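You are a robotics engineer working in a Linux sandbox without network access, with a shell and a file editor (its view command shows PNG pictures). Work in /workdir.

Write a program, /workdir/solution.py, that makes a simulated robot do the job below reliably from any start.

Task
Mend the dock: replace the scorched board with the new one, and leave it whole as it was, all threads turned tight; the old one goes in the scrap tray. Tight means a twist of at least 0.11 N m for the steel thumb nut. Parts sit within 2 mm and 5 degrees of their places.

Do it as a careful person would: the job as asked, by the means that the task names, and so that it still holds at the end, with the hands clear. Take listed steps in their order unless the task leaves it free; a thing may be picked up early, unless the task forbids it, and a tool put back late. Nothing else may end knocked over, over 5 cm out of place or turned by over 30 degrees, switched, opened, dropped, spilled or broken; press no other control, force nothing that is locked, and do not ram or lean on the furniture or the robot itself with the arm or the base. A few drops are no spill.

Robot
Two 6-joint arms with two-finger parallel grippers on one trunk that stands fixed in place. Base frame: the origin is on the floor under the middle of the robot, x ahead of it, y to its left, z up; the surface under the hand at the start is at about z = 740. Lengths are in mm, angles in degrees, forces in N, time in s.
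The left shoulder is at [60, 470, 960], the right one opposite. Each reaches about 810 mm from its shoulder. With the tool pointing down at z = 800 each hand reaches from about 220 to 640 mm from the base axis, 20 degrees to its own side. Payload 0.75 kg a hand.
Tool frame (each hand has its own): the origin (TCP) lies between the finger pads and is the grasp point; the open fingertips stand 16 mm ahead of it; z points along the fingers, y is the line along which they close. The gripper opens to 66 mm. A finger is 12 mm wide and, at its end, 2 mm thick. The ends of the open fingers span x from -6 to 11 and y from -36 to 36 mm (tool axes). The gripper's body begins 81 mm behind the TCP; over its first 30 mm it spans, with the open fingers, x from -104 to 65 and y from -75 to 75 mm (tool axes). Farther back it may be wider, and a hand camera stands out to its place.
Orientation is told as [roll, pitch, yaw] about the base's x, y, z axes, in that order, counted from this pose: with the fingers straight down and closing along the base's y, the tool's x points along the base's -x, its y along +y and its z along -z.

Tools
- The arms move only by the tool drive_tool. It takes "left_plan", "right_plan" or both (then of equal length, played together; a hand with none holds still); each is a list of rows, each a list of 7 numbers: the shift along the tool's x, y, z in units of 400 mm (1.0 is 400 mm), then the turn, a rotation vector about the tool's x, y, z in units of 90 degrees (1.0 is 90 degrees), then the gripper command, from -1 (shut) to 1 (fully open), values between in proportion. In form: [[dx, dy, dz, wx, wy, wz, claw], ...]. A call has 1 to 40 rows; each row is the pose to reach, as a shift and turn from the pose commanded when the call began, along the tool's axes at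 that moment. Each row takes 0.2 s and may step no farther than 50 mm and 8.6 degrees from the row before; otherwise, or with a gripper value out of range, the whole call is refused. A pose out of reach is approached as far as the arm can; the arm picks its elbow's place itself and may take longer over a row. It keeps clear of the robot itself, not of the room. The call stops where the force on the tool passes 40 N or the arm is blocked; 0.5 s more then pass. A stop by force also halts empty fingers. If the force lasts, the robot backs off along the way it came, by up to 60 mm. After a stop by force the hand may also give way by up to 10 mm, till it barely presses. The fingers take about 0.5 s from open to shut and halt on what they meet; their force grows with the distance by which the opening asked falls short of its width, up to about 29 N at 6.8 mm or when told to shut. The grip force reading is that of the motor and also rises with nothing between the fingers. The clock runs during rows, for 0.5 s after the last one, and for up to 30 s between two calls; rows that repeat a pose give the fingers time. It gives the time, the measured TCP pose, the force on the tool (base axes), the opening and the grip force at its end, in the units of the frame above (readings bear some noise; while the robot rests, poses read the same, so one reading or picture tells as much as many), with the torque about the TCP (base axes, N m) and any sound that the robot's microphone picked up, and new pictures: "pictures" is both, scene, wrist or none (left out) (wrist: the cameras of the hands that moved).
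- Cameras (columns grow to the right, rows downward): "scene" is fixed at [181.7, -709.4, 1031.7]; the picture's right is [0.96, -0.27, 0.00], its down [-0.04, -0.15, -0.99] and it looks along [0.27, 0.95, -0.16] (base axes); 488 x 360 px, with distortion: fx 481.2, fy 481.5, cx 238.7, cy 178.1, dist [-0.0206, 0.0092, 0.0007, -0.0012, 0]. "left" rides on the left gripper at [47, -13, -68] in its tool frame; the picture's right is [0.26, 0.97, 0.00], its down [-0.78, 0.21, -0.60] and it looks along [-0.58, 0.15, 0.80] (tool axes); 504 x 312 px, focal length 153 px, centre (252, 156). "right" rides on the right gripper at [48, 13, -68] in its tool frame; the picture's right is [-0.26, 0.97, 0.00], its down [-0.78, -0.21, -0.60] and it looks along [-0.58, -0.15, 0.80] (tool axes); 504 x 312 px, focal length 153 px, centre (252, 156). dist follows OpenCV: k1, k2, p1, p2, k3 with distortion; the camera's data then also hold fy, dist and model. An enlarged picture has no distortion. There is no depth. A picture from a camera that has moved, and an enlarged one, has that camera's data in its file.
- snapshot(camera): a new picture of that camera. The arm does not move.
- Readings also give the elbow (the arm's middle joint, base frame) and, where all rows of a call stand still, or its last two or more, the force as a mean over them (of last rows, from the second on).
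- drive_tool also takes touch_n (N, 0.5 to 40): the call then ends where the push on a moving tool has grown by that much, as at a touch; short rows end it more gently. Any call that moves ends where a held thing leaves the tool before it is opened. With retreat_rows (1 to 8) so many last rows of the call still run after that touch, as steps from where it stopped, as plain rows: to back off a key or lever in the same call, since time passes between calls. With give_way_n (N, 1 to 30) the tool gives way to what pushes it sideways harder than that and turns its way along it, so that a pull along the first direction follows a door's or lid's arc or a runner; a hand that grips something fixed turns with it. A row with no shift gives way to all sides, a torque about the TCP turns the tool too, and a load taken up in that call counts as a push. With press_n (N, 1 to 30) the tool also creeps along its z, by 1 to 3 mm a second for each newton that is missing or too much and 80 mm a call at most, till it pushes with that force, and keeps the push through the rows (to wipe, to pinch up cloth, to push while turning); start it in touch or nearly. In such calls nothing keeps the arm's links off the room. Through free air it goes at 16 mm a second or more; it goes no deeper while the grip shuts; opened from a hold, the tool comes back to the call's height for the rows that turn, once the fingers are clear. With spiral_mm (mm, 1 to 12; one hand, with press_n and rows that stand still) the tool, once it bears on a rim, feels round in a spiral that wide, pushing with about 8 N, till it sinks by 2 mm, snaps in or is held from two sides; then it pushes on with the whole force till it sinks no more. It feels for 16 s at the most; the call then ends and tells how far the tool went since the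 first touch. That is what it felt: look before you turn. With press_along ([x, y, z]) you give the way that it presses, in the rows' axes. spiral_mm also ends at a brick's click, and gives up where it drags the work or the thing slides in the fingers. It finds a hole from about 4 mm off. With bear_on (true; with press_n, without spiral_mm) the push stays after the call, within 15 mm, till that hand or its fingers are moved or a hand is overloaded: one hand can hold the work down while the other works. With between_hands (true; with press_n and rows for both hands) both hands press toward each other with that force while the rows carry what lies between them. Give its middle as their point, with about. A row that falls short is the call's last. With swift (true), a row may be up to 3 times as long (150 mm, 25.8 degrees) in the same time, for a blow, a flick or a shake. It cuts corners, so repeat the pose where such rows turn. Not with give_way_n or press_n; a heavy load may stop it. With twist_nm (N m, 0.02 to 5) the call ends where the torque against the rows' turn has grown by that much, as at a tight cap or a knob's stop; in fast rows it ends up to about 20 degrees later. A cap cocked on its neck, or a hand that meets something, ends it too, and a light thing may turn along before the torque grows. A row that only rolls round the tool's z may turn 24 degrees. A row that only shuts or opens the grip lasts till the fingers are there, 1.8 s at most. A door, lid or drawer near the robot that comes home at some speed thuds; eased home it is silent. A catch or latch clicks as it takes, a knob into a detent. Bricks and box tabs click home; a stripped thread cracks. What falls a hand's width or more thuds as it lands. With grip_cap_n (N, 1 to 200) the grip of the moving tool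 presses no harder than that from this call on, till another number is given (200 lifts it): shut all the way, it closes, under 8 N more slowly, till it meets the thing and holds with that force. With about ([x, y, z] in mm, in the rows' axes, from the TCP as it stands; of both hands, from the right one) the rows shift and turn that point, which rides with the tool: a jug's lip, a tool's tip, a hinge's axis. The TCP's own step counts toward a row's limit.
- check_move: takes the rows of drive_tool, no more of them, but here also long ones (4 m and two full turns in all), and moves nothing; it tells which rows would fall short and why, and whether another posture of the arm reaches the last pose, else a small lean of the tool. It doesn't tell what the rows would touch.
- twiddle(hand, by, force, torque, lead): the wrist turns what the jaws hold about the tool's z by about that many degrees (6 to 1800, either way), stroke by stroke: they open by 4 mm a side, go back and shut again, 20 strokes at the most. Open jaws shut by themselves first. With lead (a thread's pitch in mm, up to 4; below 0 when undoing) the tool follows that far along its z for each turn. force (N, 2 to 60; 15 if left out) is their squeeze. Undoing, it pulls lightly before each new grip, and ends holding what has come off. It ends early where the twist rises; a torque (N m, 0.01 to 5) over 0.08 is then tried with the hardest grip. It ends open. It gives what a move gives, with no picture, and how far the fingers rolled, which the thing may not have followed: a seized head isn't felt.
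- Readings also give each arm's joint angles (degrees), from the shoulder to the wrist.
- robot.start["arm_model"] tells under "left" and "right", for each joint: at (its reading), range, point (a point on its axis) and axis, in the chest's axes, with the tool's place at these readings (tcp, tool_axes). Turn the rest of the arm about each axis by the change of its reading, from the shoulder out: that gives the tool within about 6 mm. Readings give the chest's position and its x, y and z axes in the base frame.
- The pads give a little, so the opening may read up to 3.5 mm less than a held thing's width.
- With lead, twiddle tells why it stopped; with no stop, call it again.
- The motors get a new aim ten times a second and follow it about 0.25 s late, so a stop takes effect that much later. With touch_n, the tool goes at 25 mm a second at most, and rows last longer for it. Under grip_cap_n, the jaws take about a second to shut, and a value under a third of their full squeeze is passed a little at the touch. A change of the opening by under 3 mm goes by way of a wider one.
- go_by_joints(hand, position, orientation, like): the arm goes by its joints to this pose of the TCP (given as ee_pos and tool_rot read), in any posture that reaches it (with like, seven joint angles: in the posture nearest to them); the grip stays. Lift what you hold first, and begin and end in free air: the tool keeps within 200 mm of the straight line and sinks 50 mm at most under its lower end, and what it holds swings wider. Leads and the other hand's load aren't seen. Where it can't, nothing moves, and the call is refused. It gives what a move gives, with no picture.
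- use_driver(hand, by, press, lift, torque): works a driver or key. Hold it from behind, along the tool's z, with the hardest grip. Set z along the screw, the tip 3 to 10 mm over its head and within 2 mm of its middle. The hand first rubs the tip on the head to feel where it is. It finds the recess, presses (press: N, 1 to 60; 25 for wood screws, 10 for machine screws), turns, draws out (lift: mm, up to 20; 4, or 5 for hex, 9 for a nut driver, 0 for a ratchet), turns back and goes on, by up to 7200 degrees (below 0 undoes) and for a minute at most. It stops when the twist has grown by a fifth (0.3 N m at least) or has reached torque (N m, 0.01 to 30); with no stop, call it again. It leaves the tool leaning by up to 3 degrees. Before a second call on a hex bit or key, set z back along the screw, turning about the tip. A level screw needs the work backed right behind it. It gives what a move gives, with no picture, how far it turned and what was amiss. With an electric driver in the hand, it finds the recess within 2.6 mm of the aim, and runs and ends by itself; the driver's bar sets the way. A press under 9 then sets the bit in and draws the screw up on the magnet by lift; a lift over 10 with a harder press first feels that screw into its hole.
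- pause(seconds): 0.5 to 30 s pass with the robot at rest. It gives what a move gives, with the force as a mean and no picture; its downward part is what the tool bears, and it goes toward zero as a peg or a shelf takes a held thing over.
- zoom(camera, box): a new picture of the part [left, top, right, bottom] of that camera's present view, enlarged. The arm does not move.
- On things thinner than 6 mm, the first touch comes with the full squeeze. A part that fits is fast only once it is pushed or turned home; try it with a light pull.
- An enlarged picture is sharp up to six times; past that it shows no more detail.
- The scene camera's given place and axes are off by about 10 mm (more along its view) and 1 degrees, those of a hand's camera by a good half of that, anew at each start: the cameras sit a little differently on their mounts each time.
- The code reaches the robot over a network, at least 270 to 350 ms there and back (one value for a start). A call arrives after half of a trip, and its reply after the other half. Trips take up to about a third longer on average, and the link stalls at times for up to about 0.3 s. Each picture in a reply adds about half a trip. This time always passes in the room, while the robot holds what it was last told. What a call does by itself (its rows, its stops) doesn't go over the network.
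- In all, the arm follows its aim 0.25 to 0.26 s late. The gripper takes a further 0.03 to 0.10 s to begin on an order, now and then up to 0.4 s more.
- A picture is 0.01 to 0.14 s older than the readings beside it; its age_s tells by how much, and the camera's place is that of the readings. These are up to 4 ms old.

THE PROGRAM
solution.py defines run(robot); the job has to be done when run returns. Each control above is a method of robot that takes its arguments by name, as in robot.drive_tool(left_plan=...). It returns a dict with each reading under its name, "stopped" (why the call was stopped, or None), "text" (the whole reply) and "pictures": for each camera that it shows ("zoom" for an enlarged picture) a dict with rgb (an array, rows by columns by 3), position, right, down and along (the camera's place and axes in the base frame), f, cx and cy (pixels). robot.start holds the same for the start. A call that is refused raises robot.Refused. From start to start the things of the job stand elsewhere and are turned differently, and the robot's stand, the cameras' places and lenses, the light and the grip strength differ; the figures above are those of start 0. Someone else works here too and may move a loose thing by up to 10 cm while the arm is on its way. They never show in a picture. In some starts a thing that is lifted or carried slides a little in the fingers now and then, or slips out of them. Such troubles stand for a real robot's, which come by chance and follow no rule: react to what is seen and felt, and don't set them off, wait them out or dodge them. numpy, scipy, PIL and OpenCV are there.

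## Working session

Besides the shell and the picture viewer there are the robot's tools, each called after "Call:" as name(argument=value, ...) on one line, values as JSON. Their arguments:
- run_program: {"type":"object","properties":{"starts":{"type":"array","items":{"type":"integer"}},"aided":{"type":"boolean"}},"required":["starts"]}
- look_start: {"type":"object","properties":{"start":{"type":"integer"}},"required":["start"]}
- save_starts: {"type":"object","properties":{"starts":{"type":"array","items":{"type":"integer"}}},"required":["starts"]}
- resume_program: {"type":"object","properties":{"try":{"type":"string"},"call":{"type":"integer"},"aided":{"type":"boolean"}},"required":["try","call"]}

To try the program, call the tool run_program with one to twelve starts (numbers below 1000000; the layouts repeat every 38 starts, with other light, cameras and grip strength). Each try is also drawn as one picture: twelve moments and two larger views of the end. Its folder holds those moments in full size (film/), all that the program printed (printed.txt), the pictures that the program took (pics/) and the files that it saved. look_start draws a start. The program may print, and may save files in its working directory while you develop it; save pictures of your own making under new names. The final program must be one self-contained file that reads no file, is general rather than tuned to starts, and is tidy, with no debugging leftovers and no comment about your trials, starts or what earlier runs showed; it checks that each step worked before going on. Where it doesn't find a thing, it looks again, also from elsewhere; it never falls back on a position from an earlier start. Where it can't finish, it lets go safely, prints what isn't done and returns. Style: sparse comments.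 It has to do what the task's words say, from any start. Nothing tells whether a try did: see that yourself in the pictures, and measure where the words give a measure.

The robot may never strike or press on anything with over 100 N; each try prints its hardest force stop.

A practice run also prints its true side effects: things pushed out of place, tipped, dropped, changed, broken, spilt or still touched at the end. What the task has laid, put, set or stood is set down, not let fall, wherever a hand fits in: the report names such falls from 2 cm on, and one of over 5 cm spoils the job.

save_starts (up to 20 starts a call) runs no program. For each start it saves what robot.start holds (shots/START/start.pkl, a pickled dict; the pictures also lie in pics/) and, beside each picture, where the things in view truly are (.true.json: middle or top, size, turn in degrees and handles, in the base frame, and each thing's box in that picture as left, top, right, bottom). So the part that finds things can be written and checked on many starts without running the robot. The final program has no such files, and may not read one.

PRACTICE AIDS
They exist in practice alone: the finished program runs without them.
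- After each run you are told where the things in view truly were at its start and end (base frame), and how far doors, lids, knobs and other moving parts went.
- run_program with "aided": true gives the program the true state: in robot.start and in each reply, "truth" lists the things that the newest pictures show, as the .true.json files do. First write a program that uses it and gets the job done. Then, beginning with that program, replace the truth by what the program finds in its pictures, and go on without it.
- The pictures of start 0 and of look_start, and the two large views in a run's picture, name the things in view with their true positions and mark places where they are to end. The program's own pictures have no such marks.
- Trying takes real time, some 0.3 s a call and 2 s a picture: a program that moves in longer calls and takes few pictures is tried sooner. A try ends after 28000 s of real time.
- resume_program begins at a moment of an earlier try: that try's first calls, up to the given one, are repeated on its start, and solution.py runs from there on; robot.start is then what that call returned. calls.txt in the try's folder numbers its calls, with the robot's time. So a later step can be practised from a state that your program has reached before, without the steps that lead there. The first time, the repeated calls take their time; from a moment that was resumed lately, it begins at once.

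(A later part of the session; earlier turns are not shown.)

```bash
cd /workdir/dev; cat scene.py; cat build.py devlib.py devrun.py
```

```text
from arm import *  #DEV
# ---------------------------------------------------------------- where things are

TABLE_TOP, CARRY = 740.0, 808.0
ROUGH, FINE = np.array([12, 12, 6, 1.5, 1.5, 5]), np.array([4, 4, 2, 0.4, 0.4, 1.5])
CELL = 4.0
CELLS = np.stack(np.meshgrid(np.arange(150, 750, CELL), np.arange(-400, 460, CELL), TABLE_TOP, indexing="ij"), -1)[:, :, 0]


class Moved(Failure):
    """A part has been found away from its known place."""


class Hopeless(Failure):
    """Trying again would not help."""


class Part:
    """size is length, width and height; outline the height at which its colour shows."""

    def __init__(self, name, shape, colour, size, outline, seat=None, hold=None):
        self.name, self.shape, self.colour, self.size, self.outline = name, shape, colour, size, outline
        self.seat, self.hold, self.fitted, self.T = seat, hold, seat is not None, None
        self.round = size[0] == size[1]

    def area(self, T, margin=0.0, z=None):
        x, y = ((s / 2 + margin) * np.linspace(-1, 1, 7) for s in self.size[:2])
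        return apply(T, [(a, b, self.outline if z is None else z) for a in x for b in y])

    def covers(self, T, points, margin=0.0):
        return (np.abs(apply(inv(T), points)[..., :2]) < np.divide(self.size[:2], 2) + margin).all(-1)


class Scene:
    """What the cameras of the hands have found out; one arm at a time is over the table."""

    def __init__(self, robot):
        self.arms, self.arm = [Arm(robot, "right"), Arm(robot, "left")], None
        self.base = Part("dock base", BASE, None, (130, 56, STUD_TOP), 0, np.eye(4))
        self.cover = Part("cover", COVER, TEAL, (130, 56, 33), 22, np.eye(4), COVER_HOLD)
        self.old = Part("scorched board", OLD_BOARD, GREEN, (82, 42, 15), 1.6, pose(BOARD_SEAT * Z), BOARD_HOLD)
        self.new = Part("new board", NEW_BOARD, GREEN, (82, 42, 15), 1.6, pose(BOARD_SEAT * Z), BOARD_HOLD)
        self.tray = Part("scrap tray", TRAY, RED, (125, 85, 20), 15)
        self.nuts = [Part("thumb nut", NUT, None, (15, 15, NUT_HEIGHT), 5, pose((x, 0, COVER_TOP)), NUT_HOLD) for x in STUDS]
        self.parts = [self.base, self.cover, self.old, self.new, self.tray, *self.nuts]
        self.new.fitted = False
        self.free = np.zeros(CELLS.shape[:2], bool)

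    @property
    def face(self):
        return self.cover if self.cover.fitted else self.base

    def put_dock(self, T):
        for part in self.parts:
            if part.fitted:
                part.T = T @ part.seat

    def resting(self, but=None):
        return [p for p in self.parts if p.T is not None and p is not but and p is not self.arm.load]

    def around(self, part, T=None):
        T = part.T if T is None else T
        unseen = [p for p in (self.old, self.new) if p.fitted and self.cover.fitted]
        return [(p.shape, p.T) for p in self.resting(part) if p not in unseen and norm((p.T - T)[:3, 3]) < 130
                and not (p is self.tray and p.covers(p.T, T[:3, 3]))]

    def park(self, arm):
        if arm.adrift:
            arm.anchor()
        arm.lag[:] = 0
        arm.move(pose((280, arm.side * 400, 980), DOWN), 70, 66)

    def use(self, arm):
        if self.arm not in (None, arm):
            self.rise()
            self.park(self.arm)
        self.arm = arm

    def aloft(self, T):
        """This pose of the hand, raised till the fingers and what they hold clear everything."""
        low = apply(T, TIP * Z)[2] - 8
        if self.arm.load:
            low = self.arm.load.area(T @ self.arm.held, z=0)[:, 2].min()
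        return shifted(T, max(0.0, CARRY - low) * Z)

    def rise(self):
        arm = self.arm
        top = self.aloft(arm.goal)
        climb = (top - arm.goal)[2, 3]
        if climb > 4:
            arm.follow([(shifted(arm.goal, min(climb / 2, 20) * Z), 4), (top, 8)])
        if arm.adrift:
            arm.anchor()

    def travel(self, T, opening=None):
        self.rise()
        self.arm.lag[:] = 0
        self.arm.move(self.aloft(T), 20 if self.arm.load else 40, opening)

    def recall(self, part):
        """Take up the correction that the arm last had at this part."""
        known = self.arm.corrections
        self.arm.adopt(*known[part if part in known and not part.fitted else self.base])

    def look(self, part, doubts):
        """Find a part near its known place, and take the hand's height and slant from it."""
        arm, found = self.arm, Fit(None)
        shape = FITTED_COVER if part is self.cover and part.fitted else part.shape
        for doubt in np.multiply(doubts, (1, 1, 0.3, 0.03, 0.03, 0.01) if part.round else 1):
            if found.merit < 0.8:
                fit = arm.see(shape, part.T, doubt, self.around(part))
                if fit.merit > found.merit and tilt_of(inv(part.T) @ fit.T) < 2 + 2 * doubt[3]:
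                    found = fit
        if found.merit < (0.4 if part.round else 0.6):
            return False
        rest = flat(*found.T[:2, 3], part.T[2, 3], yaw_of(found.T @ inv(part.T))) @ pose(R=part.T)
        hand = rest @ inv(found.T) @ arm.T
        back = (arm.T - hand)[:3, 3] * (1, 1, 0)
        arm.correct(shifted(hand, back))
        part.T = shifted(rest, back)
        if part is self.face:
            self.put_dock(part.T)
        arm.corrections[self.base if part is self.face else part] = arm.offset, arm.skew
        return True

    def sight(self, part, *doubts):
        """Look at a part; where it has gone from its place, find it and give up the present step."""
        if self.look(part, doubts):
            return
        if part is self.base:
            raise Failure(f"the {part.name} could not be made out")
        self.find(part)
        raise Moved(f"the {part.name} was not where it had been")

    def visit(self, part, near, opening=None):
        """Look at a part from beside this pose of the hand."""
        self.rise()
        self.recall(part)
        near = self.aloft(near)
        near[2, 3] = max(near[2, 3], part.T[2, 3] + part.outline + 0.6 * part.size[0])
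        self.travel(self.arm.vantage(part.area(part.T, 10), near, opening), opening)
        self.sight(part, ROUGH, 2 * ROUGH)

    def identify(self, part, starts, doubt, view):
        """The best fit of a part from any of these poses; yellow tape tells the new board from the old."""
        best = Fit(None)
        for T in starts:
            found = self.arm.see(part.shape, T, doubt, (), view, np.multiply(doubt, (4, 4, 4, 1.7, 1.7, 2)))
            red, green, blue = sample(view.rgb, view.project(apply(found.T, ring(-4, 4, -6, 6, 15)))[None])[0].mean(0)
            yellow = green - blue > 0.3 * red + 3
            if found.merit > best.merit and (part.colour != GREEN or yellow == (part is self.new)):
                best = found
        return best

    def spot(self, part, view, fallen=False):
        """Pick a part out of a wide view; a fallen one may lie aslant on something else."""
        z, least = (TABLE_TOP + DOCK_HEIGHT, 0.8) if part.fitted else (TABLE_TOP, 0.8 if part.hold else 0.7)
        best = Fit(None)
        for middle, length, width, yaw in view.patches(part.colour, z + part.outline):
            near = min(norm(middle - arm.shoulder[:2]) for arm in self.arms) < (690 if part.fitted else 800)
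            near = near if part.T is None else norm(middle - part.T[:2, 3]) < 180
            if not (near and 0.7 < length / part.size[0] < 1.5 and 0.6 < width / part.size[1] < 1.9):
                continue
            close = self.arm.shoot(part.area(flat(*middle, z, yaw), 22), 4)
            starts = flat(*middle, z, yaw + np.array((0, 180) if part.hold else (0,)))
            found = self.identify(part, starts, (10, 10, 10, 3, 3, 10), close)
            if fallen and found.merit < 0.88:
                nearer = unit(close.cam[:3, 3] - starts[0, :3, 3])
                starts = [shifted(T, k * nearer) @ pose(R=rot(tilt)) for T in starts for k in (14, 36)
                          for tilt in (0 * X, 20 * X, -20 * X, 16 * Y, -16 * Y)]
                found = max(found, self.identify(part, starts, (10, 10, 12, 11, 9, 10), close), key=lambda f: f.merit)
            if found.merit > best.merit and (fallen or tilt_of(found.T) < 10):
                best = found
        if best.merit < least:
            return False
        if part.colour == GREEN and self.tray.T is not None:
            z += TRAY_FLOOR * self.tray.covers(self.tray.T, best.T[:3, 3], -15)
        aslant, raised = fallen and tilt_of(best.T) > 3.5, fallen and best.T[2, 3] > z + 5
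        part.T = best.T if aslant else flat(*best.T[:2, 3], best.T[2, 3] if raised else z, yaw_of(best.T))
        if part.fitted:
            self.put_dock(part.T)
        return True

    def spot_nut(self, nut):
        """Look for a nut round its known place: on the table, in the tray or on the cover."""
        arm, cover = self.arm, self.cover
        view = arm.shoot(circle(*nut.T[:2, 3], 110, TABLE_TOP))
        twin = next(other for other in self.nuts if other is not nut)
        for z in (TABLE_TOP, cover.T[2, 3] + COVER_TOP):
            for _, top in view.rings(nut.T[:2, 3], z + NUT_HEIGHT, NUT_RADII):
                if norm((top - twin.T[:3, 3])[:2]) < 14 or cover.covers(cover.T, top) != (z > TABLE_TOP):
                    continue
                T = flat(*top[:2], z + TRAY_FLOOR * self.tray.covers(self.tray.T, top))
                found = arm.see(NUT, T, (5, 5, 5, 0.1, 0.1, 0.01), self.around(nut, T))
                on_dock = self.base.covers(self.base.T, top, (36, 14))
                alone = not on_dock and not any(other.covers(other.T, top, 8) for other in self.resting(nut))
                if found.merit > (0.55 if alone else 0.72):
                    nut.T = flat(*found.T[:2, 3], (found.T if on_dock else T)[2, 3])
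                    return True
        return False

    def overviews(self, arm, more=False):
        self.use(arm)
        places = [(430, 130, 0, 14), (290, 130, 0, 0)]
        if more:
            places += [(380, 280, -80, 0), (380, 120, -80, 10), (240, 250, 0, 0), (480, 250, 0, 22)]
        for x, y, yaw, lean in places:
            self.travel(flat(x, arm.side * y, 1020, arm.side * yaw) @ pose(R=rot(-lean * Y) @ DOWN), 66)
            yield arm.shoot()

    def over(self, T, height):
        """A pose of the hand above this place, leaning as far as its reach demands."""
        lean = np.clip((norm((T[:3, 3] - self.arm.shoulder)[:2]) - 520) / 5, 0, 28)
        return flat(*T[:3, 3], self.arm.bearing(T)) @ pose(height * Z, rot(-lean * Y) @ DOWN)

    def vantages_near(self, T):
        yield self.rise()
        for shift in (0 * X, 60 * Y, -60 * Y, 60 * X, -60 * X):
            side = shifted(T, shift)
            yield self.travel(self.arm.vantage(circle(*side[:2, 3], 70, TABLE_TOP), self.over(side, 140)))

    def find(self, part):
        """Look for a part round its last known place, and then from high above."""
        if part.T is not None:
            for _ in self.vantages_near(part.T):
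                if self.spot_nut(part) if part.round else self.spot(part, self.arm.shoot(), part.hold is not None):
                    part.fitted = self.is_seated(part)
                    self.arm.corrections[part] = self.arm.offset, self.arm.skew
                    return self.put_dock(self.base.T)
        if self.arm.load:
            raise Failure(f"the {part.name} is not in sight")
        for arm in () if part.round else sorted(self.arms, key=lambda a: a is not self.arm):
            if any(self.spot(part, view) for view in self.overviews(arm, more=True)):
                return
        raise Hopeless(f"the {part.name} is nowhere to be seen")

    def is_seated(self, part):
        if part.seat is None:
            return False
        off = inv(self.base.T @ part.seat) @ part.T
        return bool(norm(off[:2, 3]) < 7 and (part.round or off[2, 3] < 3.5 and norm(rotvec(off)) < 3.5))

    def register(self, arm):
        """Correct an arm's readings at the dock, so that both arms agree on its place."""
        cover, known = self.cover, self.base.T if any(a.corrections for a in self.arms) else None
        self.travel(arm.vantage(cover.area(cover.T, 25), self.over(cover.T, 200), 66), 66)
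        self.spot(cover, arm.shoot())
        self.sight(cover, np.array([12, 12, 25, 6, 6, 6]), np.array([35, 35, 25, 6, 6, 6]))
        near, looks = arm.vantage(cover.area(cover.T, 10), self.over(cover.T, 115)), []
        for T in (shifted(near, 70 * arm.side * Y), near):
            self.travel(T)
            self.sight(cover, ROUGH, 2 * ROUGH)
            looks.append([complex(*arm.T[:2, 3]), complex(*cover.T[:2, 3])])
        # The cover seems to move with the hand as far as the hand's heading is misread.
        went, drift = np.diff(looks, axis=0)[0]
        heading = turned(np.eye(4), np.angle(went / (went - drift), deg=True) * Z, arm.T[:3, 3])
        dock = heading @ cover.T if known is None else pose(known[:3, 3], heading @ cover.T)
        arm.correct(dock @ inv(cover.T) @ arm.T)
        arm.corrections[self.base] = arm.offset, arm.skew
        self.put_dock(dock)
        print("    registered skew", rotvec(arm.skew), "offset", arm.offset, dock[:3, 3], yaw_of(dock))  #DEV

    def table_in(self, view, seed):
        """The cells that this view shows as bare table, of one piece with the seed."""
        pixels = view.project(CELLS)
        column, row = np.rint(np.clip(pixels, 0, view.size - 1)).astype(int).transpose(2, 0, 1)
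        area = view.plain_areas()[row, column] * view.inside(pixels)
        for _ in range(2):
            votes = np.bincount(area[seed], minlength=2)[1:]
            table = (area == votes.argmax() + 1) & (votes.max() > 30)
            area = cv2.connectedComponents(cv2.morphologyEx(table.astype(np.uint8), cv2.MORPH_OPEN, np.ones((5, 5))))[1]
        return table

    def survey(self):
        for arm in self.arms[::-1]:
            self.park(arm)
        for arm in self.arms:
            self.use(arm)
            for y in (240, 120, 0):
                self.travel(pose((340, arm.side * y, 860), DOWN))
                if arm.calibrate():
                    break
            if self.cover.T is None:
                self.find(self.cover)
                self.use(arm)
            self.register(arm)
            for view in self.overviews(arm):
                self.free |= self.table_in(view, self.free | self.base.covers(self.base.T, CELLS, 60))
                for part in (self.tray, self.new):
                    if part.T is None or part.T[1, 3] * arm.side > 0:
                        self.spot(part, view)
        for part in (self.tray, self.new):
            if part.T is None:
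                self.find(part)
            self.use(min(self.arms, key=lambda arm: norm(part.T[:3, 3] - arm.shoulder)))
            with suppress(Moved):
                self.visit(part, self.over(part.T, 120))

    def spots(self, part):
        """Poses for a part on bare table, and how little each is to be liked."""
        free = self.free.copy()
        for other in self.resting(part):
            free &= ~other.covers(other.T, CELLS, (38, 16) if other is self.base else 5)
        room = cv2.distanceTransform(np.pad(free, 1).astype(np.uint8), cv2.DIST_L2, 5)[1:-1, 1:-1] * CELL
        cells = CELLS[::4, ::4][room[::4, ::4] > 25]
        poses = flat(*cells.T[:, :, None], np.arange(0, 1 if part.round else 360, 30)).reshape(-1, 4, 4)
        spine = np.linspace(-0.5, 0.5, 3) * (part.size[0] - part.size[1])
        probes = poses[:, None, :2, 3] + spine[:, None] * poses[:, None, :2, 0]
        index = np.clip(np.rint((probes - CELLS[0, 0, :2]) / CELL).astype(int), 0, np.subtract(room.shape, 1))
        margin = room[index[..., 0], index[..., 1]].min(1) - max(0.7 * part.size[1], 20)
        away = (poses - self.base.T)[:, :2, 3]
        cost = 2 * ramp(margin, 40, 10) + norm(away) / 400 + 3 * ramp(away[:, 0], 0, 80)
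        return poses[margin > 10], cost[margin > 10]
import sys,re,base64
final='--final' in sys.argv
state=[a[8:] for a in sys.argv if a.startswith('--state=')]
mods=[a for a in sys.argv[1:] if not a.startswith('--')]
out=''
for m in ['geo','shape','vis','models','arm','scene']+mods:
    t=''
    for l in open(f'/workdir/dev/{m}.py'):
        if '#DEV' in l and (final or re.match(r'from \w+ import \*',l)): continue
        t+=l
    out+=t.strip('\n')+'\n\n\n'
if state: out+='STATE=%r\n'%base64.b64encode(open(state[0],'rb').read())
elif not final: out+='STATE=None\n'
compile(out,'solution.py','exec')
open('/workdir/solution.py','w').write(out.rstrip('\n')+'\n')
from scene import *  #DEV
import pickle,base64
np.set_printoptions(precision=2,suppress=True,linewidth=200)
KEYS='offset skew goal opening lag command wanted way mount tint adrift reading held'.split()
TRUTH=[[]]
class Shim:
    def __init__(s,robot,start): s.robot,s.start=robot,start
    def __getattr__(s,k): return getattr(s.robot,k)
def log_call(self,control,arguments):
    r=self.reply
    LOG.append((control,self.name,{k:v for k,v in arguments.items() if "plan" not in k},{k:v for k,v in r.items() if k!="pictures"},self.T,self.goal,dict(wanted=self.wanted,command=self.command,way=self.way.copy(),lag=self.lag.copy(),reading=self.reading)))
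    if r.get('truth'): TRUTH[0]=r['truth']
    extra=[l.replace('; the commanded pose is now the measured one','') for l in r["text"].split("\n") if not l.startswith(("left_","right_","chest","time")) and "joints allow" not in l]
    f=lambda v:'('+' '.join('%.1f'%x for x in v)+')'
    say(f"  [{len(LOG)}] {r['time']} {self.name[0]}",f(apply(self.T,TIP*Z)),"e"+f(-self.error()),f(rotvec(self.T@inv(self.goal))),"F"+f(self.get("contact_force")),"Tz",self.get("wrist_torque")[2],"q7",self.get("joint angles")[6],"gap",self.gap,*extra)
def log_zoom(self,reply):
    if reply.get('truth'): TRUTH[0]=reply['truth']
    p=dict(reply['pictures']['zoom']); p['rgb']=cv2.imencode('.png',np.ascontiguousarray(p['rgb']))[1]
    LOG.append(("zoom",self.name,p,dict(mount=self.mount,gap=self.gap,tint=self.tint,truth=reply.get("truth"),reading=self.reading,fits=[]),self.T,self.goal))
_out=[]
def say(*a):
    if not _out: _out.append(open('trace.txt','w'))
    _print(*a,file=_out[0],flush=True)
_print=print
def print(*a):
    say(*a)
    if not str(a[0]).startswith('  '): _print(*a)
def restore(robot,cls):
    if not STATE: return cls(robot),0
    st=pickle.loads(base64.b64decode(STATE))
    j=cls(Shim(robot,st['start'])); LOG.extend([('old',)]*st['n'])
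    for x,d in zip(j.arms,st['arms']): x.__dict__.update(d)
    for x,d in zip(j.parts,st['parts']): x.__dict__.update(d)
    for x in j.arms: x.corrections={j.parts[k]:v for k,v in x.corrections.items()}; x.load=x.load and j.parts[x.load]
    j.arm=j.arms[st['arm']]; j.free=st['free']; j.berth,j.stop=st.get('berth',(None,None))
    return j,st['step']+('berth' not in st)
def save(j,step):
    robot=j.arms[0].robot
    start={k:v for k,v in robot.start.items() if k!='pictures'}; start['pictures']={k:{**robot.start['pictures'][k],'rgb':np.zeros((312,504,3),np.uint8)} for k in ('left','right')}
    pickle.dump(dict(n=len(LOG),step=step,start=start,arm=j.arms.index(j.arm),free=j.free,berth=(j.berth,j.stop),parts=[{k:getattr(p,k) for k in ('T','seat','fitted')} for p in j.parts],
        arms=[{**{k:getattr(x,k) for k in KEYS},'corrections':{j.parts.index(k):v for k,v in x.corrections.items()},'load':x.load and j.parts.index(x.load),'reply':{k:v for k,v in x.reply.items() if k!='pictures'}} for x in j.arms]),open(f'state_{len(LOG)}.pkl','wb')); say('STATE',len(LOG),step,j.arm.reply['time']); tr()
def dump(): pickle.dump(LOG,open('log.pkl','wb'))
def shape_name(s):
    return next((k for k,v in globals().items() if v is s),'?')
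def note(arm,shape,T,doubt,others,spread,found):
    l=next(l for l in LOG[::-1] if l[0]=='zoom')
    l[3]['fits'].append(dict(shape=shape_name(shape),T=T,doubt=doubt,spread=spread,gain=found.matches[0][0].view.gain if found.matches else 1,others=[(shape_name(s),t) for s,t in others],found=found.T,score=found.score,support=found.support))
    f=lambda v:'('+' '.join('%.1f'%x for x in v)+')'
    say(f"    <{len(LOG)}> {shape_name(shape)} {found.score:.2f} {found.support:.2f} at",f(found.T[:3,3]),'%.1f tilt %.1f'%(yaw_of(found.T),tilt_of(found.T)),'moved',f((found.T-T)[:3,3]),f(rotvec(found.T@inv(T))))
def tr():
    if TRUTH[0]: say('      TRUE',*['%s(%d %d %d;%d,%s)'%(t['name'].replace('dock ','')[:3],*t['centre'],t['yaw'],t.get('tilt')) for t in TRUTH[0] if 'centre' in t and any(n in t['name'] for n in ('nut','board','tray','base','cover'))])
def run(robot):
    job, done = restore(robot, Job)
    try:
        for name, step in job.steps()[done:]:
            job.done = done
            say("STEP", name)
            step()
            done += 1
            save(job, done)
    except Failure as failure:
        print("FAILED", name, failure)
    finally:
        dump()
    job.stand_clear()
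    dump()
```

```bash
cd /workdir/dev; cat vis.py; cd ..; cat tmp/o.sh tmp/c.sh tmp/end.sh
```

```text
from shape import *  #DEV
# ---------------------------------------------------------------- pictures and fitting shapes to them


def camera_pose(picture):
    axes = np.c_[picture["right"], picture["down"], picture["along"]]
    return pose(picture["position"], Rotation.from_matrix(axes).as_matrix())


def white_of(rgb):
    pixels = cv2.blur(rgb, (5, 5))[::4, ::4].reshape(-1, 3).astype(float)
    top, low = pixels.max(1), pixels.min(1)
    plain = (top - low < 0.3 * top) & (top < 250)
    if plain.sum() < 50:
        return np.full(3, 170.0)
    return np.median(pixels[plain & (top >= np.percentile(top[plain], 75))], axis=0)


class View:
    """A picture; cam is the camera's pose in the frame that the bodies are given in."""

    def __init__(self, picture, cam, tint=None, shrink=1):
        self.cam, self.f, self.gain = cam, picture["f"] / shrink, shrink
        self.centre = np.array([picture["cx"], picture["cy"]]) / shrink - 0.5
        self.size = np.array(picture["rgb"].shape[1::-1]) // shrink
        white = white_of(picture["rgb"])
        self.tint = white / white.mean() if tint is None else tint
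        self.rgb = cv2.resize((picture["rgb"] / self.tint).astype(np.float32), None, fx=1 / shrink, fy=1 / shrink,
                              interpolation=cv2.INTER_AREA)
        self.level = max(white.mean(), 60.0)
        smooth = cv2.GaussianBlur(self.rgb, (0, 0), 0.7)
        hue, saturation, value = cv2.split(cv2.cvtColor(smooth, cv2.COLOR_RGB2HSV))
        vivid = ramp(saturation * value / (value + 12), 0.09, 0.3)
        self.colour = [(vivid * ramp(np.abs(wrap(hue - h)), 1.4 * w, 0.7 * w)).astype(np.float32)
                       for h, w in HUES.values()]
        self.light = np.log(smooth.mean(2) + 8)
        self.warmth = np.log((smooth[..., 0] + 25) / (smooth[..., 2] + 25))

    def project(self, points):
        c = (np.asarray(points, float) - self.cam[:3, 3]) @ self.cam[:3, :3]
        return self.centre + self.f * c[..., :2] / np.maximum(c[..., 2:], 1.0)

    def rays(self, pixels):
        d = (np.asarray(pixels, float) - self.centre) / self.f
        return unit(np.concatenate([d, np.ones_like(d[..., :1])], axis=-1)) @ self.cam[:3, :3].T

    def on_plane(self, pixels, z):
        rays = self.rays(pixels)
        return self.cam[:3, 3] + rays * (z - self.cam[2, 3]) / np.minimum(rays[..., 2:], -0.05)

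    def inside(self, pixels, margin=0):
        return ((pixels >= margin) & (pixels <= self.size - 1 - margin)).all(-1)

    def cast(self, bodies, pixels):
        """Distance, colour, body and solid that the models show at these pixels."""
        rays = self.rays(pixels)
        depth, colour = np.full(len(rays), np.inf), np.full(len(rays), TABLE)
        body, solid = np.full(len(rays), -1), np.full(len(rays), -1)
        for b, (shape, T) in enumerate(bodies):
            d, k = shape.cast(apply(inv(T), self.cam[:3, 3]), rays @ T[:3, :3])
            near = d < depth
            depth[near], colour[near], body[near], solid[near] = d[near], shape.colours[k[near]], b, k[near]
        return depth, colour, body, solid

    def patches(self, colour, z):
        """Middle, length, width and direction of each patch of a colour, taken to lie at this height."""
        mask = cv2.morphologyEx((self.colour[colour] > 0.4).astype(np.uint8), cv2.MORPH_CLOSE, np.ones((5, 5)))
        for outline in cv2.findContours(mask, cv2.RETR_EXTERNAL, cv2.CHAIN_APPROX_NONE)[0]:
            if cv2.contourArea(outline) > 40:
                middle, size, yaw = cv2.minAreaRect(self.on_plane(outline[:, 0], z)[:, :2].astype(np.float32))
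                yield np.array(middle), max(size), min(size), yaw + 90 * (size[1] > size[0])

    def rings(self, middle, z, radii):
        """Strength and place of the clearest few sets of circles with these radii, near middle and at this height."""
        steps = 0.7 * np.arange(-190, 191)
        grid = np.stack(np.meshgrid(middle[0] + steps, middle[1] + steps, z), axis=-1)[:, :, 0]
        down, across = np.gradient(cv2.GaussianBlur(sample(self.light, self.project(grid)), (0, 0), 0.8))
        slope, spoke = (across + 1j * down) ** 2, steps[176:-176] + 1j * steps[176:-176, None]
        slope /= np.abs(slope) + 1e-4
        weight = sum(np.exp(-(np.abs(spoke) - r) ** 2 / 0.5) / np.sqrt(r) for r in radii)
        score = fftconvolve(slope, weight / weight.sum() * np.exp(-2j * np.angle(spoke)), "same").real
        peaks = (score == cv2.dilate(score, np.ones((21, 21)))) & (score > 0.25)
        return sorted(zip(score[peaks], grid[peaks]), key=lambda peak: -peak[0])[:4]

    def against_teal(self, body, point):
        """Where this point of a steel body lies, by the outline round it on a teal ground, and the likeness."""
        pixel = self.project(point)
        reach = int(4 * self.f / norm(point - self.cam[:3, 3]))
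        window = np.mgrid[-reach:reach + 1, -reach:reach + 1].T
        outline = np.isfinite(self.cast([body], pixel + window.reshape(-1, 2))[0]).reshape(window.shape[:2])
        likeness = cv2.matchTemplate(self.warmth, outline.astype(np.float32), cv2.TM_CCOEFF_NORMED)
        _, best, _, corner = cv2.minMaxLoc(likeness)
        return self.on_plane(np.add(corner, reach), point[2]), best

    def plain_areas(self):
        """A number for each connected area that is light and has neither colour nor edges; 0 elsewhere."""
        light = cv2.GaussianBlur(self.light, (0, 0), 1.0)
        plain = (np.hypot(*np.gradient(light)) < 0.025) & (np.max(self.colour, axis=0) < 0.4)
        plain &= light > np.log(0.3 * self.level + 8)
        return cv2.connectedComponents(cv2.erode(plain.astype(np.uint8), np.ones((3, 3))), connectivity=4)[1]


def sample(image, pixels):
    pixels = pixels.astype(np.float32)
    return cv2.remap(image, pixels[..., 0], pixels[..., 1], cv2.INTER_LINEAR, borderMode=cv2.BORDER_REPLICATE)


class Edges:
    """The visible edge points of a body in a view, with the colours to expect on their two sides."""

    def __init__(self, view, shape, T, others, spacing=4.0):
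        self.view = view
        eye = apply(inv(T), view.cam[:3, 3])
        edge, t = shape.contour(eye, spacing / view.f)
        pixel = view.project(apply(T, shape.at(edge, t)))
        keep = view.inside(pixel, 4)
        edge, t, pixel = edge[keep], t[keep], pixel[keep]
        points = shape.at(edge, t)
        along = unit(view.project(apply(T, shape.at(edge, t + 0.01))) - pixel)
        normal = np.c_[-along[:, 1], along[:, 0]]
        n = len(edge)
        offsets = np.array([-2.5, -0.7, 0.7, 2.5])[:, None, None] * normal
        found = view.cast([(shape, T)] + others, (pixel + offsets).reshape(-1, 2))
        depth, colour, body, solid = (a.reshape(4, n) for a in found)
        own = (body == 0) & (solid == shape.owner[edge])
        covered = ~own & (depth < norm(points - eye) - 1.5 - 3 * norm(points - eye) / view.f)
        same = (colour[1] == colour[2]) & ~(own[1] & own[2]) & (colour[1] != STEEL)
        keep = (own[1] | own[2]) & ~covered[1:3].any(0) & ~(covered & (body > 0)).any(0)
        keep &= ~same & (colour != HIDDEN).all(0)
        self.edge, self.t, self.points = edge[keep], t[keep], points[keep]
        self.pixel, self.normal = pixel[keep], normal[keep]
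        self.sides = np.where(colour[1] == colour[2], colour[::3], colour[1:3])[:, keep]
        top = view.project(apply(T, shape.tops[shape.owner[self.edge]]))
        self.inward = np.sign(((top - self.pixel) * self.normal).sum(1))
        self.weight = np.where((self.sides == TEAL).all(0), 0.25, 1.0)

    def strength(self, reach):
        """How well each place across each edge point suits it, and the picture's gradient there."""
        view = self.view
        steps = np.arange(-reach - 2, reach + 3)
        line = self.pixel[:, None] + self.normal[:, None] * steps[None, :, None]
        along = (self.normal[:, ::-1] * (1.3, -1.3))[:, None]

        def read(image, rows=slice(None)):
            return sum(sample(image, line[rows] + k * along[rows]) for k in (-1, 0, 1)) / 3

        rgb = read(view.rgb)
        gradient = norm(gaussian_filter1d(rgb, 0.8, axis=1, order=1))[:, 2:-2]
        contrast = view.gain * gradient / (rgb.mean(2)[:, 2:-2] + 30)
        a, b = self.sides
        match = np.zeros_like(gradient)
        for c, image in enumerate(view.colour):
            rows = np.flatnonzero((a == c) != (b == c))
            if len(rows):
                m = read(image, rows)
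                step = (m[:, :-4] - m[:, 4:]) * np.where(a[rows] == c, 1, -1)[:, None]
                match[rows] = np.maximum(match[rows], ramp(step, 0.05, 0.6))
        light, warmth = read(view.light), read(view.warmth)
        step, hue_step = (view.gain * (v[:, 4:] - v[:, :-4]) for v in (light, warmth))
        plain = (a >= BLACK) & (b >= BLACK)
        either = plain & ((a == STEEL) | (b == STEEL))
        match[plain] = ramp(step * np.sign(b - a)[:, None], 0.03, 0.35)[plain]
        match[a == b] = ramp(step * self.inward[:, None] + 0.7 * np.abs(hue_step), 0.03, 0.25)[a == b]
        match = np.maximum(match, ramp(np.hypot(step, 0.7 * hue_step), 0.03, 0.25) * np.where(either, 1.0, 0.3)[:, None])
        return (match * contrast / (contrast + 0.04)).astype(np.float32), gradient

    def search(self, reach):
        """The offset of the best place across each edge point, and its quality."""
        score, g = self.strength(reach + 1)
        left, mid, right = g[:, :-2], g[:, 1:-1], g[:, 2:]
        steps = np.arange(-reach, reach + 1)
        score = score[:, 1:-1] * (mid >= left) * (mid > right)
        k = (score * (1 - 0.4 * (steps / reach) ** 2)).argmax(1)
        rows = np.arange(len(k))
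        left, mid, right = left[rows, k], mid[rows, k], right[rows, k]
        fine = np.clip(0.5 * (right - left) / np.maximum(2 * mid - left - right, 1e-6), -0.5, 0.5)
        return steps[k] + fine, score[rows, k]

    def across(self, T, pixels):
        return ((self.view.project(apply(T, self.points)) - pixels) * self.normal).sum(1)


class Fit:
    """A pose; score is the share of edge points found, support that share in the worst held direction."""

    def __init__(self, T, score=0.0, support=0.0):
        self.T, self.score, self.support = T, score, support
        self.matches = ()  #DEV

    @property
    def merit(self):
        return (2 * self.score + self.support) / 3


class Fitter:
    """Lays the edges of a body on those of some views; doubt is in mm and degrees along the body's axes."""

    def __init__(self, views, shapes, T, others, doubt, pivot=None):
        self.views, self.shapes, self.prior, self.others = views, shapes, T, list(others)
        self.doubt = np.asarray(doubt, float)
        self.pivot = shapes[0].middle if pivot is None else np.asarray(pivot, float)

    def moved(self, T, d):
        return T @ pose(d[:3]) @ turned(np.eye(4), d[3:], self.pivot)

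    def edges(self, T, spacing):
        found = [Edges(view, shape, T, self.others, spacing) for view, shape in zip(self.views, self.shapes)]
        return [e for e in found if len(e.pixel) >= 10]

    def slopes(self, T, edges):
        return np.stack([np.concatenate([e.across(self.moved(T, d * 0.01), e.pixel) for e in edges]) / 0.01
                         for d in np.eye(6)], axis=1)

    def guesses(self, T, doubt):
        """Distinct poses within the doubt that suit the pictures, best first."""
        edges = self.edges(T, 5.0)
        if not edges:
            return []
        J = (self.slopes(T, edges) * doubt).astype(np.float32)
        reach = int(np.clip(1.3 * np.percentile(norm(J), 80), 5, 110))
        strength = np.vstack([e.strength(reach)[0] * e.weight[:, None] for e in edges], dtype=np.float32)
        rng = np.random.default_rng(0)
        swarm, step = rng.uniform(-1, 1, (30, 80, 6)), 0.3
        for width in np.geomspace(max(1.0, reach / 7), 1.0, 6):
            table = gaussian_filter1d(cv2.dilate(strength, np.ones((1, 2 * int(width) + 1))), width, axis=1)
            column = np.clip(np.rint(J @ swarm.reshape(-1, 6).T.astype(np.float32)).astype(int) + reach, 0, 2 * reach)
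            total = np.take_along_axis(table, column, axis=1).mean(0).reshape(len(swarm), -1)
            total *= 1 - 0.02 * (swarm ** 2).sum(2)
            best = swarm[np.arange(len(swarm)), total.argmax(1)][np.argsort(-total.max(1))]
            swarm = best[:, None] + step * rng.normal(size=(len(best), 40, 6)) * np.linspace(0, 1, 40)[:, None] ** 0.3
            step *= 0.65
        kept = []
        for d in best:
            if all(np.percentile(np.abs(J @ (d - other)), 85) > 4 for other in kept):
                kept.append(d)
        return [self.moved(T, d * doubt) for d in kept]

    def refine(self, T, reaches, spread):
        pull = 1.0 / np.asarray(spread, float) ** 2
        for reach in reaches:
            edges = self.edges(T, 5.0 if reach > 2 else 3.0)
            if not edges:
                return Fit(T)
            offsets, qualities = zip(*(e.search(reach) for e in edges))
            targets = [e.pixel + e.normal * offset[:, None] for e, offset in zip(edges, offsets)]
            quality, r, J = np.concatenate(qualities), -np.concatenate(offsets), self.slopes(T, edges)
            trust = np.concatenate([e.weight for e in edges])
            for width in (1.3, 0.9, 0.7, 0.6):
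                weight = trust * quality * np.clip(1 - (r / (width * reach)) ** 2, 0, 1) ** 2 / reach ** 2
                away = inv(self.prior) @ T
                away = np.r_[apply(away, self.pivot) - self.pivot, rotvec(away)]
                normal = J.T @ (J * weight[:, None]) + np.diag(pull)
                T = self.moved(T, -np.linalg.solve(normal, J.T @ (weight * r) + pull * away))
                r = np.concatenate([e.across(T, target) for e, target in zip(edges, targets)])
        good = (np.abs(r) < 1.3) & (quality > 0.15)
        J = J[:, :2] * np.sqrt(trust)[:, None]
        held, whole = J[good].T @ J[good], J.T @ J + 1e-3 * np.eye(2)
        found = Fit(T, np.average(good, weights=trust), np.linalg.eigvals(np.linalg.solve(whole, held)).real.min())
        found.matches = list(zip(edges, targets, qualities))  #DEV
        return found

    def best(self, spread=None):
        best = Fit(self.prior)
        for start in (*self.guesses(self.prior, self.doubt)[:4], self.prior, None):
            for T in self.guesses(best.T, self.doubt / 2)[:4] if start is None else self.guesses(start, self.doubt / 3)[:1]:
                found = self.refine(T, (6, 4, 3, 2), self.doubt if spread is None else spread)
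                best = max(best, found, key=lambda f: f.merit)
                if best.merit > 0.95:
                    return best
        return best
#!/bin/bash
# overview of runs
for r in "$@"; do echo "== $r"; grep "STATE\|gauge\|risen\|Trying\|rests at\|touch at\|drags\|FAILED" /workdir/runs/$r/trace.txt | sed 's/^ *//; s/\(\.[0-9][0-9]\)[0-9]*/\1/g; s/; the commanded pose is now the measured one//; s/\[0\. 0\. 0\.\]//; s/, /,/g; s/  */ /g' | cut -c1-110 | tr '\n' '|' | sed 's/STATE \([0-9]*\) \([0-9]*\) \([0-9.]*\)|/ S\1:\2 t\3\n/g'; echo; done
#!/bin/bash
# c.sh RUN from to  (call numbers)
awk -v a=$2 -v b=$3 '{ if (match($0,/^ *[\[<][0-9]+/)) { s=substr($0,RSTART,RLENGTH); gsub(/[^0-9]/,"",s); n=s+0 } if (n>=a && n<=b) print }' /workdir/runs/$1/trace.txt | sed 's/ ([-0-9. ]*) F/ F/; s/^ *//; s/scr([^)]*)//g; s/the torque grew by the amount asked/TWIST/; s/ (left hand)//; s/ (right hand)//' | cut -c1-${4:-150}
#!/bin/bash
# last truth of each run, odd events
for r in /workdir/runs/$1*; do echo -n "$(basename $r) "; grep TRUE $r/trace.txt | tail -1 | sed 's/ *TRUE//; s/scr([^)]*)//; s/;[-0-9]*,/;/g'; done
```

```bash
cd /workdir; tmp/o.sh 063_start298; tmp/c.sh 063_start298 770 850 170
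```

```text
== 063_start298
 S55:1 t71.8
 S55:2 t71.8
gauge 0.8 of 0.0|gauge 4.8 of 4.7|risen 187 0|touch at 2.7| S192:3 t280.9
gauge 0.5 of 0.0|gauge 4.8 of 4.7|risen 85 0|touch at 0.7| S327:4 t492.9
touch at 0.3| S366:5 t544.7
drags 0.84 0.84 0.93|drags 0.83 0.53 9.99|touch at -0.8| S405:6 t594.5
rests at [[-0.0,0.7,0.2],[-0.3,0.7,0.3]]| S452:7 t655.8
rests at [[0.3,0.9,1.5],[0.2,0.9,0.7]]| S493:8 t709.0
rests at [[0.7,-0.1,-0.9]]|gauge 4.9 of 4.8|gauge 0.1 of 0.0|gauge 0.2 of 0.0| S673:9 t988.0
rests at [[0.2,-0.4,-0.4]]|gauge 4.5 of 4.8|gauge 1.5 of 0.0|Trying again: the right arm fell short (stopped in row 16 (right hand): the held thing left the tool).| S809:9 t1200.9
gauge 0.1 of 1.1|gauge -0.1 of 0.0|gauge -0.0 of 0.0| S894:10 t1325.4

[770] 1137.9 r (378.8 42.1 795.9) e(0.9 0.2 3.1) F(0.3 0.4 0.7) Tz 0.0 q7 -160.2 gap 21.8
[771] 1139.3 r (377.7 41.6 784.3) e(-0.2 -0.4 -1.5) F(1.7 0.6 1.6) Tz 0.01 q7 -160.9 gap 21.8
[772] 1140.3 r (377.3 41.1 780.0) e(-0.6 -0.8 -2.8) F(0.6 0.0 1.9) Tz -0.01 q7 -161.0 gap 21.8
[773] 1141.5 r (376.8 41.4 780.0) e(-1.1 -0.6 -2.8) F(5.1 9.1 -2.3) Tz 0.01 q7 -161.0 gap 21.8
[774] 1142.6 r (377.2 41.4 780.3) e(-0.7 -0.5 -2.5) F(4.5 7.7 -1.8) Tz 0.0 q7 -160.9 gap 21.8
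[775] 1143.6 r (378.1 41.2 780.9) e(0.2 -0.7 -1.9) F(0.9 1.9 -1.9) Tz 0.02 q7 -160.3 gap 21.8
[776] 1144.8 r (377.7 41.8 781.1) e(-0.2 -0.2 -1.7) F(-2.2 -3.5 -0.2) Tz 0.0 q7 -160.3 gap 13.9
[777] 1148.8 r (379.6 41.2 782.0) e(0.4 0.0 -0.8) F(-1.6 -3.4 -0.2) Tz 0.0 q7 154.7 gap 13.9
stroke -315 lean 9
TRUE new(380 95 765;-91,0) cov(379 95 768;-90,0) ste(380 150 784;-74,0) ste(379 45 785;-168,0) bas(380 95 766;-90,0) 
[779] 1150.5 r (379.6 41.3 782.1) e(0.4 0.1 -0.7) F(-2.8 -3.5 -0.9) Tz -0.02 q7 155.3 gap 21.8
[780] 1151.9 r (378.5 41.0 791.9) e(-0.7 -0.2 -2.4) F(0.2 0.1 -3.2) Tz -0.01 q7 155.3 gap 21.8
[781] 1155.1 r (378.6 44.2 793.8) e(1.1 0.8 1.2) F(2.8 4.7 -0.6) Tz 0.01 q7 -115.0 gap 21.8
[782] 1156.6 r (378.2 44.5 787.0) e(0.7 1.1 1.4) F(1.7 3.0 1.3) Tz -0.04 q7 -115.4 gap 21.8
[783] 1157.6 r (377.5 43.9 782.9) e(0.0 0.4 0.3) F(2.3 1.5 2.3) Tz 0.04 q7 -115.7 gap 21.8
[784] 1158.8 r (376.5 44.0 780.6) e(-1.0 0.5 -2.0) F(3.3 4.9 0.3) Tz 0.04 q7 -115.7 gap 14.6
[785] 1162.8 r (381.0 41.3 782.7) e(0.3 -0.2 0.1) F(-4.2 -6.2 0.3) Tz 0.04 q7 109.1 gap 14.6
stroke -225 lean 9
TRUE new(380 95 765;-91,0) cov(379 95 769;-91,0) ste(380 150 785;-74,0) ste(379 45 785;-29,0) bas(380 95 767;-91,0) 
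[787] 1164.9 r (380.9 41.5 782.8) e(0.2 -0.0 0.2) F(-0.4 -1.3 0.6) Tz 0.02 q7 109.9 gap 22.4
[788] 1167.3 r (380.8 41.7 815.2) e(0.1 0.1 -0.8) F(1.1 2.2 -3.0) Tz 0.04 q7 110.1 gap 22.4
[789] 1169.3 r (338.6 86.4 833.3) e(-1.9 1.5 -3.0) F(-5.8 -10.9 0.3) Tz -0.04 q7 3.3 gap 22.4
<790> FITTED_COVER 0.99 0.99 at (378.6 94.8 750.4) -89.0 tilt 0.1 moved (0.3 2.2 -1.6) (0.0 0.1 -0.0)
[791] 1171.4 r (382.3 47.5 816.4) e(1.3 0.4 -0.6) F(7.0 10.9 -1.7) Tz 0.01 q7 -3.2 gap 22.4
[792] 1173.0 r (381.6 46.6 805.7) e(0.6 -0.5 -1.3) F(0.0 -0.1 1.6) Tz 0.01 q7 -3.2 gap 22.4
<793> NUT 0.96 0.94 at (379.7 42.8 780.4) -89.0 tilt 0.0 moved (0.1 -2.0 1.4) (0.0 0.0 0.0)
[794] 1175.1 r (381.2 44.5 792.9) e(0.1 -0.6 -3.0) F(-5.9 -9.2 0.6) Tz 0.02 q7 -3.2 gap 22.4
<795> NUT 0.98 0.96 at (379.2 42.7 780.5) -89.0 tilt 0.0 moved (-0.4 -0.1 1.5) (0.0 -0.0 0.0)
gauge 1.5 of 0.0
TRUE new(380 95 765;-91,0) cov(379 95 768;-91,0) ste(380 150 784;-74,0) ste(379 45 784;-29,0) bas(380 95 766;-91,0) 
slant 0.2 [ 0. -0.  1.]
[796] 1176.8 r (379.2 46.7 793.9) e(-0.4 1.3 -0.6) F(-1.7 -3.4 0.9) Tz 0.02 q7 -28.0 gap 22.4
[797] 1178.2 r (378.5 46.6 788.9) e(-1.2 1.2 1.4) F(1.1 2.9 2.1) Tz -0.01 q7 -28.3 gap 22.4
[798] 1179.2 r (378.1 45.8 784.8) e(-1.6 0.4 0.3) F(1.1 2.7 1.3) Tz 0.02 q7 -28.5 gap 22.4
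[799] 1180.5 r (380.1 43.8 782.9) e(0.4 -1.6 -1.6) F(-3.6 -4.1 -0.3) Tz -0.02 q7 -28.7 gap 13.9
[800] 1185.0 r (380.1 43.1 782.4) e(-1.3 -1.2 -0.8) F(-4.5 -6.3 0.5) Tz 0.03 q7 21.8 gap 13.6
stroke -45 lean 11
TRUE new(380 95 765;-91,0) cov(379 95 768;-91,0) ste(380 150 784;-74,0) ste(379 45 784;-33,0) bas(380 95 767;-90,0) 
[802] 1187.4 r (381.4 43.7 784.1) e(-0.0 -0.6 0.9) F(-1.7 -3.4 0.9) Tz -0.01 q7 22.3 gap 23.8
[803] 1189.3 r (380.8 42.5 789.7) e(-0.6 -1.8 -3.2) F(1.6 2.9 -3.4) Tz 0.0 q7 22.4 gap 26.5
[804] 1190.3 r (380.9 42.9 793.5) e(-0.5 -1.3 -3.5) F(0.9 0.4 -3.1) Tz 0.05 q7 22.4 gap 22.8
[805] 1193.0 r (378.0 44.0 795.2) e(-0.0 2.0 2.4) F(0.7 2.6 -0.1) Tz 0.0 q7 -160.4 gap 22.8
[806] 1194.4 r (376.5 41.6 784.2) e(-1.5 -0.5 -1.6) F(-0.2 0.3 2.0) Tz 0.01 q7 -160.5 gap 22.8
[807] 1195.4 r (376.5 40.9 781.0) e(-1.5 -1.1 -1.7) F(-1.5 -2.6 2.4) Tz -0.06 q7 -160.5 gap 22.8
[808] 1196.6 r (377.4 41.2 781.2) e(-0.6 -0.8 -1.6) F(0.5 0.6 -0.7) Tz 0.0 q7 -160.7 gap 13.9
[809] 1200.9 r (380.2 46.5 785.6) e(0.9 5.3 2.9) F(3.7 5.2 -0.4) Tz 0.01 q7 151.7 gap 10.9 stopped in row 16: the held thing left the tool
Trying again: the right arm fell short (stopped in row 16: the held thing left the tool; the commanded pose is now the measured one).
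TRUE new(379 92 772;-90,6) cov(378 93 776;-90,6) ste(379 145 797;-74,6) ste(378 41 786;-58,6) bas(379 92 774;-90,6) 
STATE 809 9 1200.9
TRUE new(379 92 772;-90,6) cov(378 93 776;-90,6) ste(379 145 797;-74,6) ste(378 41 786;-58,6) bas(379 92 774;-90,6) 
[810] 1202.4 r (379.9 46.9 785.5) e(-0.3 0.4 -0.1) F(-0.2 2.1 -1.5) Tz -0.04 q7 151.7 gap 25.8
[811] 1204.4 r (378.9 45.2 811.6) e(-1.3 -1.3 -4.4) F(0.3 -0.4 -4.3) Tz -0.02 q7 151.7 gap 25.8
[812] 1205.4 r (378.7 44.9 812.1) e(-0.2 -0.3 0.5) F(-3.3 -5.8 -1.1) Tz 0.0 q7 151.7 gap 25.8
[813] 1206.6 r (378.7 45.0 812.3) e(-0.2 -0.2 0.7) F(-3.8 -5.7 -0.4) Tz -0.03 q7 151.7 gap 25.8
[814] 1207.8 r (379.1 44.7 815.5) e(0.2 -0.5 -0.5) F(-0.6 -1.2 -3.4) Tz 0.01 q7 151.7 gap 25.8
[815] 1210.3 r (339.4 84.3 833.6) e(-1.2 -0.7 -2.6) F(-5.8 -11.5 0.2) Tz -0.02 q7 3.0 gap 22.8
<816> FITTED_COVER 0.99 0.98 at (378.5 94.7 753.4) -89.1 tilt 0.1 moved (0.1 2.0 1.4) (0.1 0.0 -0.0)
[817] 1212.2 r (382.5 45.7 816.8) e(1.7 -1.2 -0.6) F(6.3 10.2 -2.3) Tz 0.0 q7 -3.2 gap 22.8
[818] 1213.8 r (380.9 44.7 804.3) e(0.2 -2.2 -3.1) F(-3.2 -4.7 0.1) Tz 0.03 q7 -3.3 gap 22.8
<819> NUT 0.99 0.98 at (379.6 42.9 779.1) -89.1 tilt 0.0 moved (0.3 -1.7 -1.0) (-0.0 0.0 -0.0)
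[820] 1216.2 r (381.0 44.7 794.3) e(-0.1 -0.4 -2.0) F(-6.2 -8.5 0.8) Tz -0.01 q7 -3.3 gap 22.8
<821> NUT 1.00 1.00 at (379.2 43.0 779.1) -89.1 tilt 0.0 moved (-0.5 0.2 -1.0) (-0.0 0.0 -0.0)
gauge 0.1 of 1.1
TRUE new(380 94 765;-90,0) cov(379 95 768;-90,0) ste(380 150 784;-74,0) ste(380 45 784;-59,0) bas(380 95 766;-90,0) 
slant 0.3 [ 0. -0.  1.]
[822] 1218.0 r (379.6 47.1 794.2) e(-0.0 1.4 -0.2) F(-1.5 -0.6 1.0) Tz -0.02 q7 -27.9 gap 22.8
[823] 1219.4 r (379.0 47.5 790.1) e(-0.6 1.8 2.7) F(0.9 0.6 2.9) Tz 0.02 q7 -28.4 gap 22.8
[824] 1220.4 r (378.7 46.6 784.8) e(-0.9 0.8 0.4) F(1.6 1.7 1.4) Tz 0.02 q7 -28.6 gap 22.8
[825] 1221.6 r (380.4 45.1 784.4) e(0.8 -0.6 -0.0) F(-0.5 -0.7 -0.3) Tz -0.02 q7 -28.7 gap 14.6
[826] 1225.7 r (381.1 43.7 782.0) e(-0.2 -1.0 -1.2) F(-2.6 -4.8 0.0) Tz 0.04 q7 21.7 gap 14.3
stroke -45 lean 11
TRUE new(380 94 765;-90,0) cov(379 95 768;-91,0) ste(380 150 784;-74,0) ste(379 45 784;-59,0) bas(380 95 766;-90,0) 
[828] 1227.5 r (381.1 43.8 782.2) e(-0.2 -0.9 -1.0) F(-2.3 -3.3 -0.5) Tz -0.03 q7 21.8 gap 22.4
[829] 1228.9 r (380.9 42.7 790.8) e(-0.4 -2.0 -4.1) F(0.0 -0.1 -4.1) Tz 0.01 q7 21.9 gap 22.4
[830] 1229.9 r (380.3 43.0 794.5) e(-1.0 -1.7 -3.4) F(0.3 -0.2 -3.0) Tz -0.01 q7 22.0 gap 22.4
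[831] 1232.6 r (377.6 43.0 793.7) e(-0.3 0.7 1.0) F(-1.0 -1.7 -0.3) Tz 0.02 q7 -160.4 gap 22.4
[832] 1234.0 r (376.5 41.3 783.9) e(-1.4 -1.1 -1.8) F(-0.9 -1.3 1.8) Tz -0.04 q7 -160.6 gap 22.4
[833] 1235.0 r (376.9 41.8 779.8) e(-1.0 -0.6 -2.9) F(0.9 1.5 7.9) Tz -0.01 q7 -160.6 gap 22.4
[834] 1236.0 r (377.0 41.7 779.9) e(-0.9 -0.7 -2.8) F(1.2 1.5 -3.3) Tz -0.02 q7 -160.6 gap 22.4
[835] 1237.0 r (377.9 42.3 782.1) e(-0.0 -0.0 -0.6) F(4.2 6.1 -2.0) Tz 0.01 q7 -160.6 gap 22.4
[836] 1238.2 r (377.8 42.1 782.3) e(-0.1 -0.3 -0.4) F(-0.4 -2.1 0.9) Tz 0.02 q7 -161.1 gap 14.6
[837] 1242.8 r (379.9 40.8 783.3) e(0.6 -0.8 0.6) F(-3.9 -5.6 0.7) Tz 0.06 q7 154.4 gap 14.6
stroke -315 lean 9
TRUE new(380 95 765;-90,0) cov(380 96 768;-90,0) ste(381 150 784;-74,0) ste(380 45 784;-59,0) bas(380 95 767;-90,0) 
[839] 1245.2 r (380.8 40.9 782.5) e(1.6 -0.7 -0.2) F(1.2 0.4 -1.2) Tz 0.01 q7 154.5 gap 23.1
[840] 1246.6 r (380.7 40.0 792.5) e(1.5 -1.6 -1.5) F(-0.4 -0.5 -2.4) Tz 0.0 q7 154.6 gap 22.8
[841] 1249.6 r (380.3 45.3 796.2) e(2.0 0.1 3.4) F(4.1 4.7 -0.5) Tz -0.02 q7 -70.8 gap 22.8
[842] 1251.0 r (380.2 45.5 787.4) e(1.9 0.3 1.6) F(1.4 1.7 2.0) Tz 0.03 q7 -71.0 gap 22.8
[843] 1252.0 r (380.5 45.6 783.1) e(2.2 0.4 0.3) F(1.2 1.8 1.8) Tz 0.02 q7 -71.0 gap 22.8
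[844] 1253.0 r (379.3 45.2 782.2) e(1.0 0.0 -0.6) F(4.8 6.7 -0.8) Tz -0.03 q7 -70.9 gap 22.8
[845] 1254.2 r (379.2 45.1 782.1) e(0.9 -0.1 -0.7) F(4.2 5.8 1.5) Tz -0.02 q7 -70.9 gap 15.6
[846] 1258.3 r (381.3 43.2 782.0) e(-0.2 -0.1 -0.8) F(0.8 1.4 0.0) Tz 0.01 q7 64.3 gap 15.3
stroke -135 lean 10
TRUE new(380 95 765;-90,0) cov(379 95 768;-91,0) ste(381 150 784;-74,0) ste(379 45 784;-59,0) bas(380 95 766;-91,0) 
[848] 1260.2 r (381.3 43.2 781.9) e(-0.2 -0.1 -0.9) F(4.1 5.3 0.6) Tz 0.02 q7 64.8 gap 22.1
[849] 1262.6 r (380.6 43.0 813.1) e(-0.9 -0.3 -2.9) F(-0.2 1.0 -4.0) Tz -0.05 q7 65.0 gap 22.1
[850] 1264.2 r (337.3 86.0 832.1) e(-3.3 0.7 -4.1) F(-5.7 -11.3 -0.6) Tz -0.01 q7 3.3 gap 22.1
```

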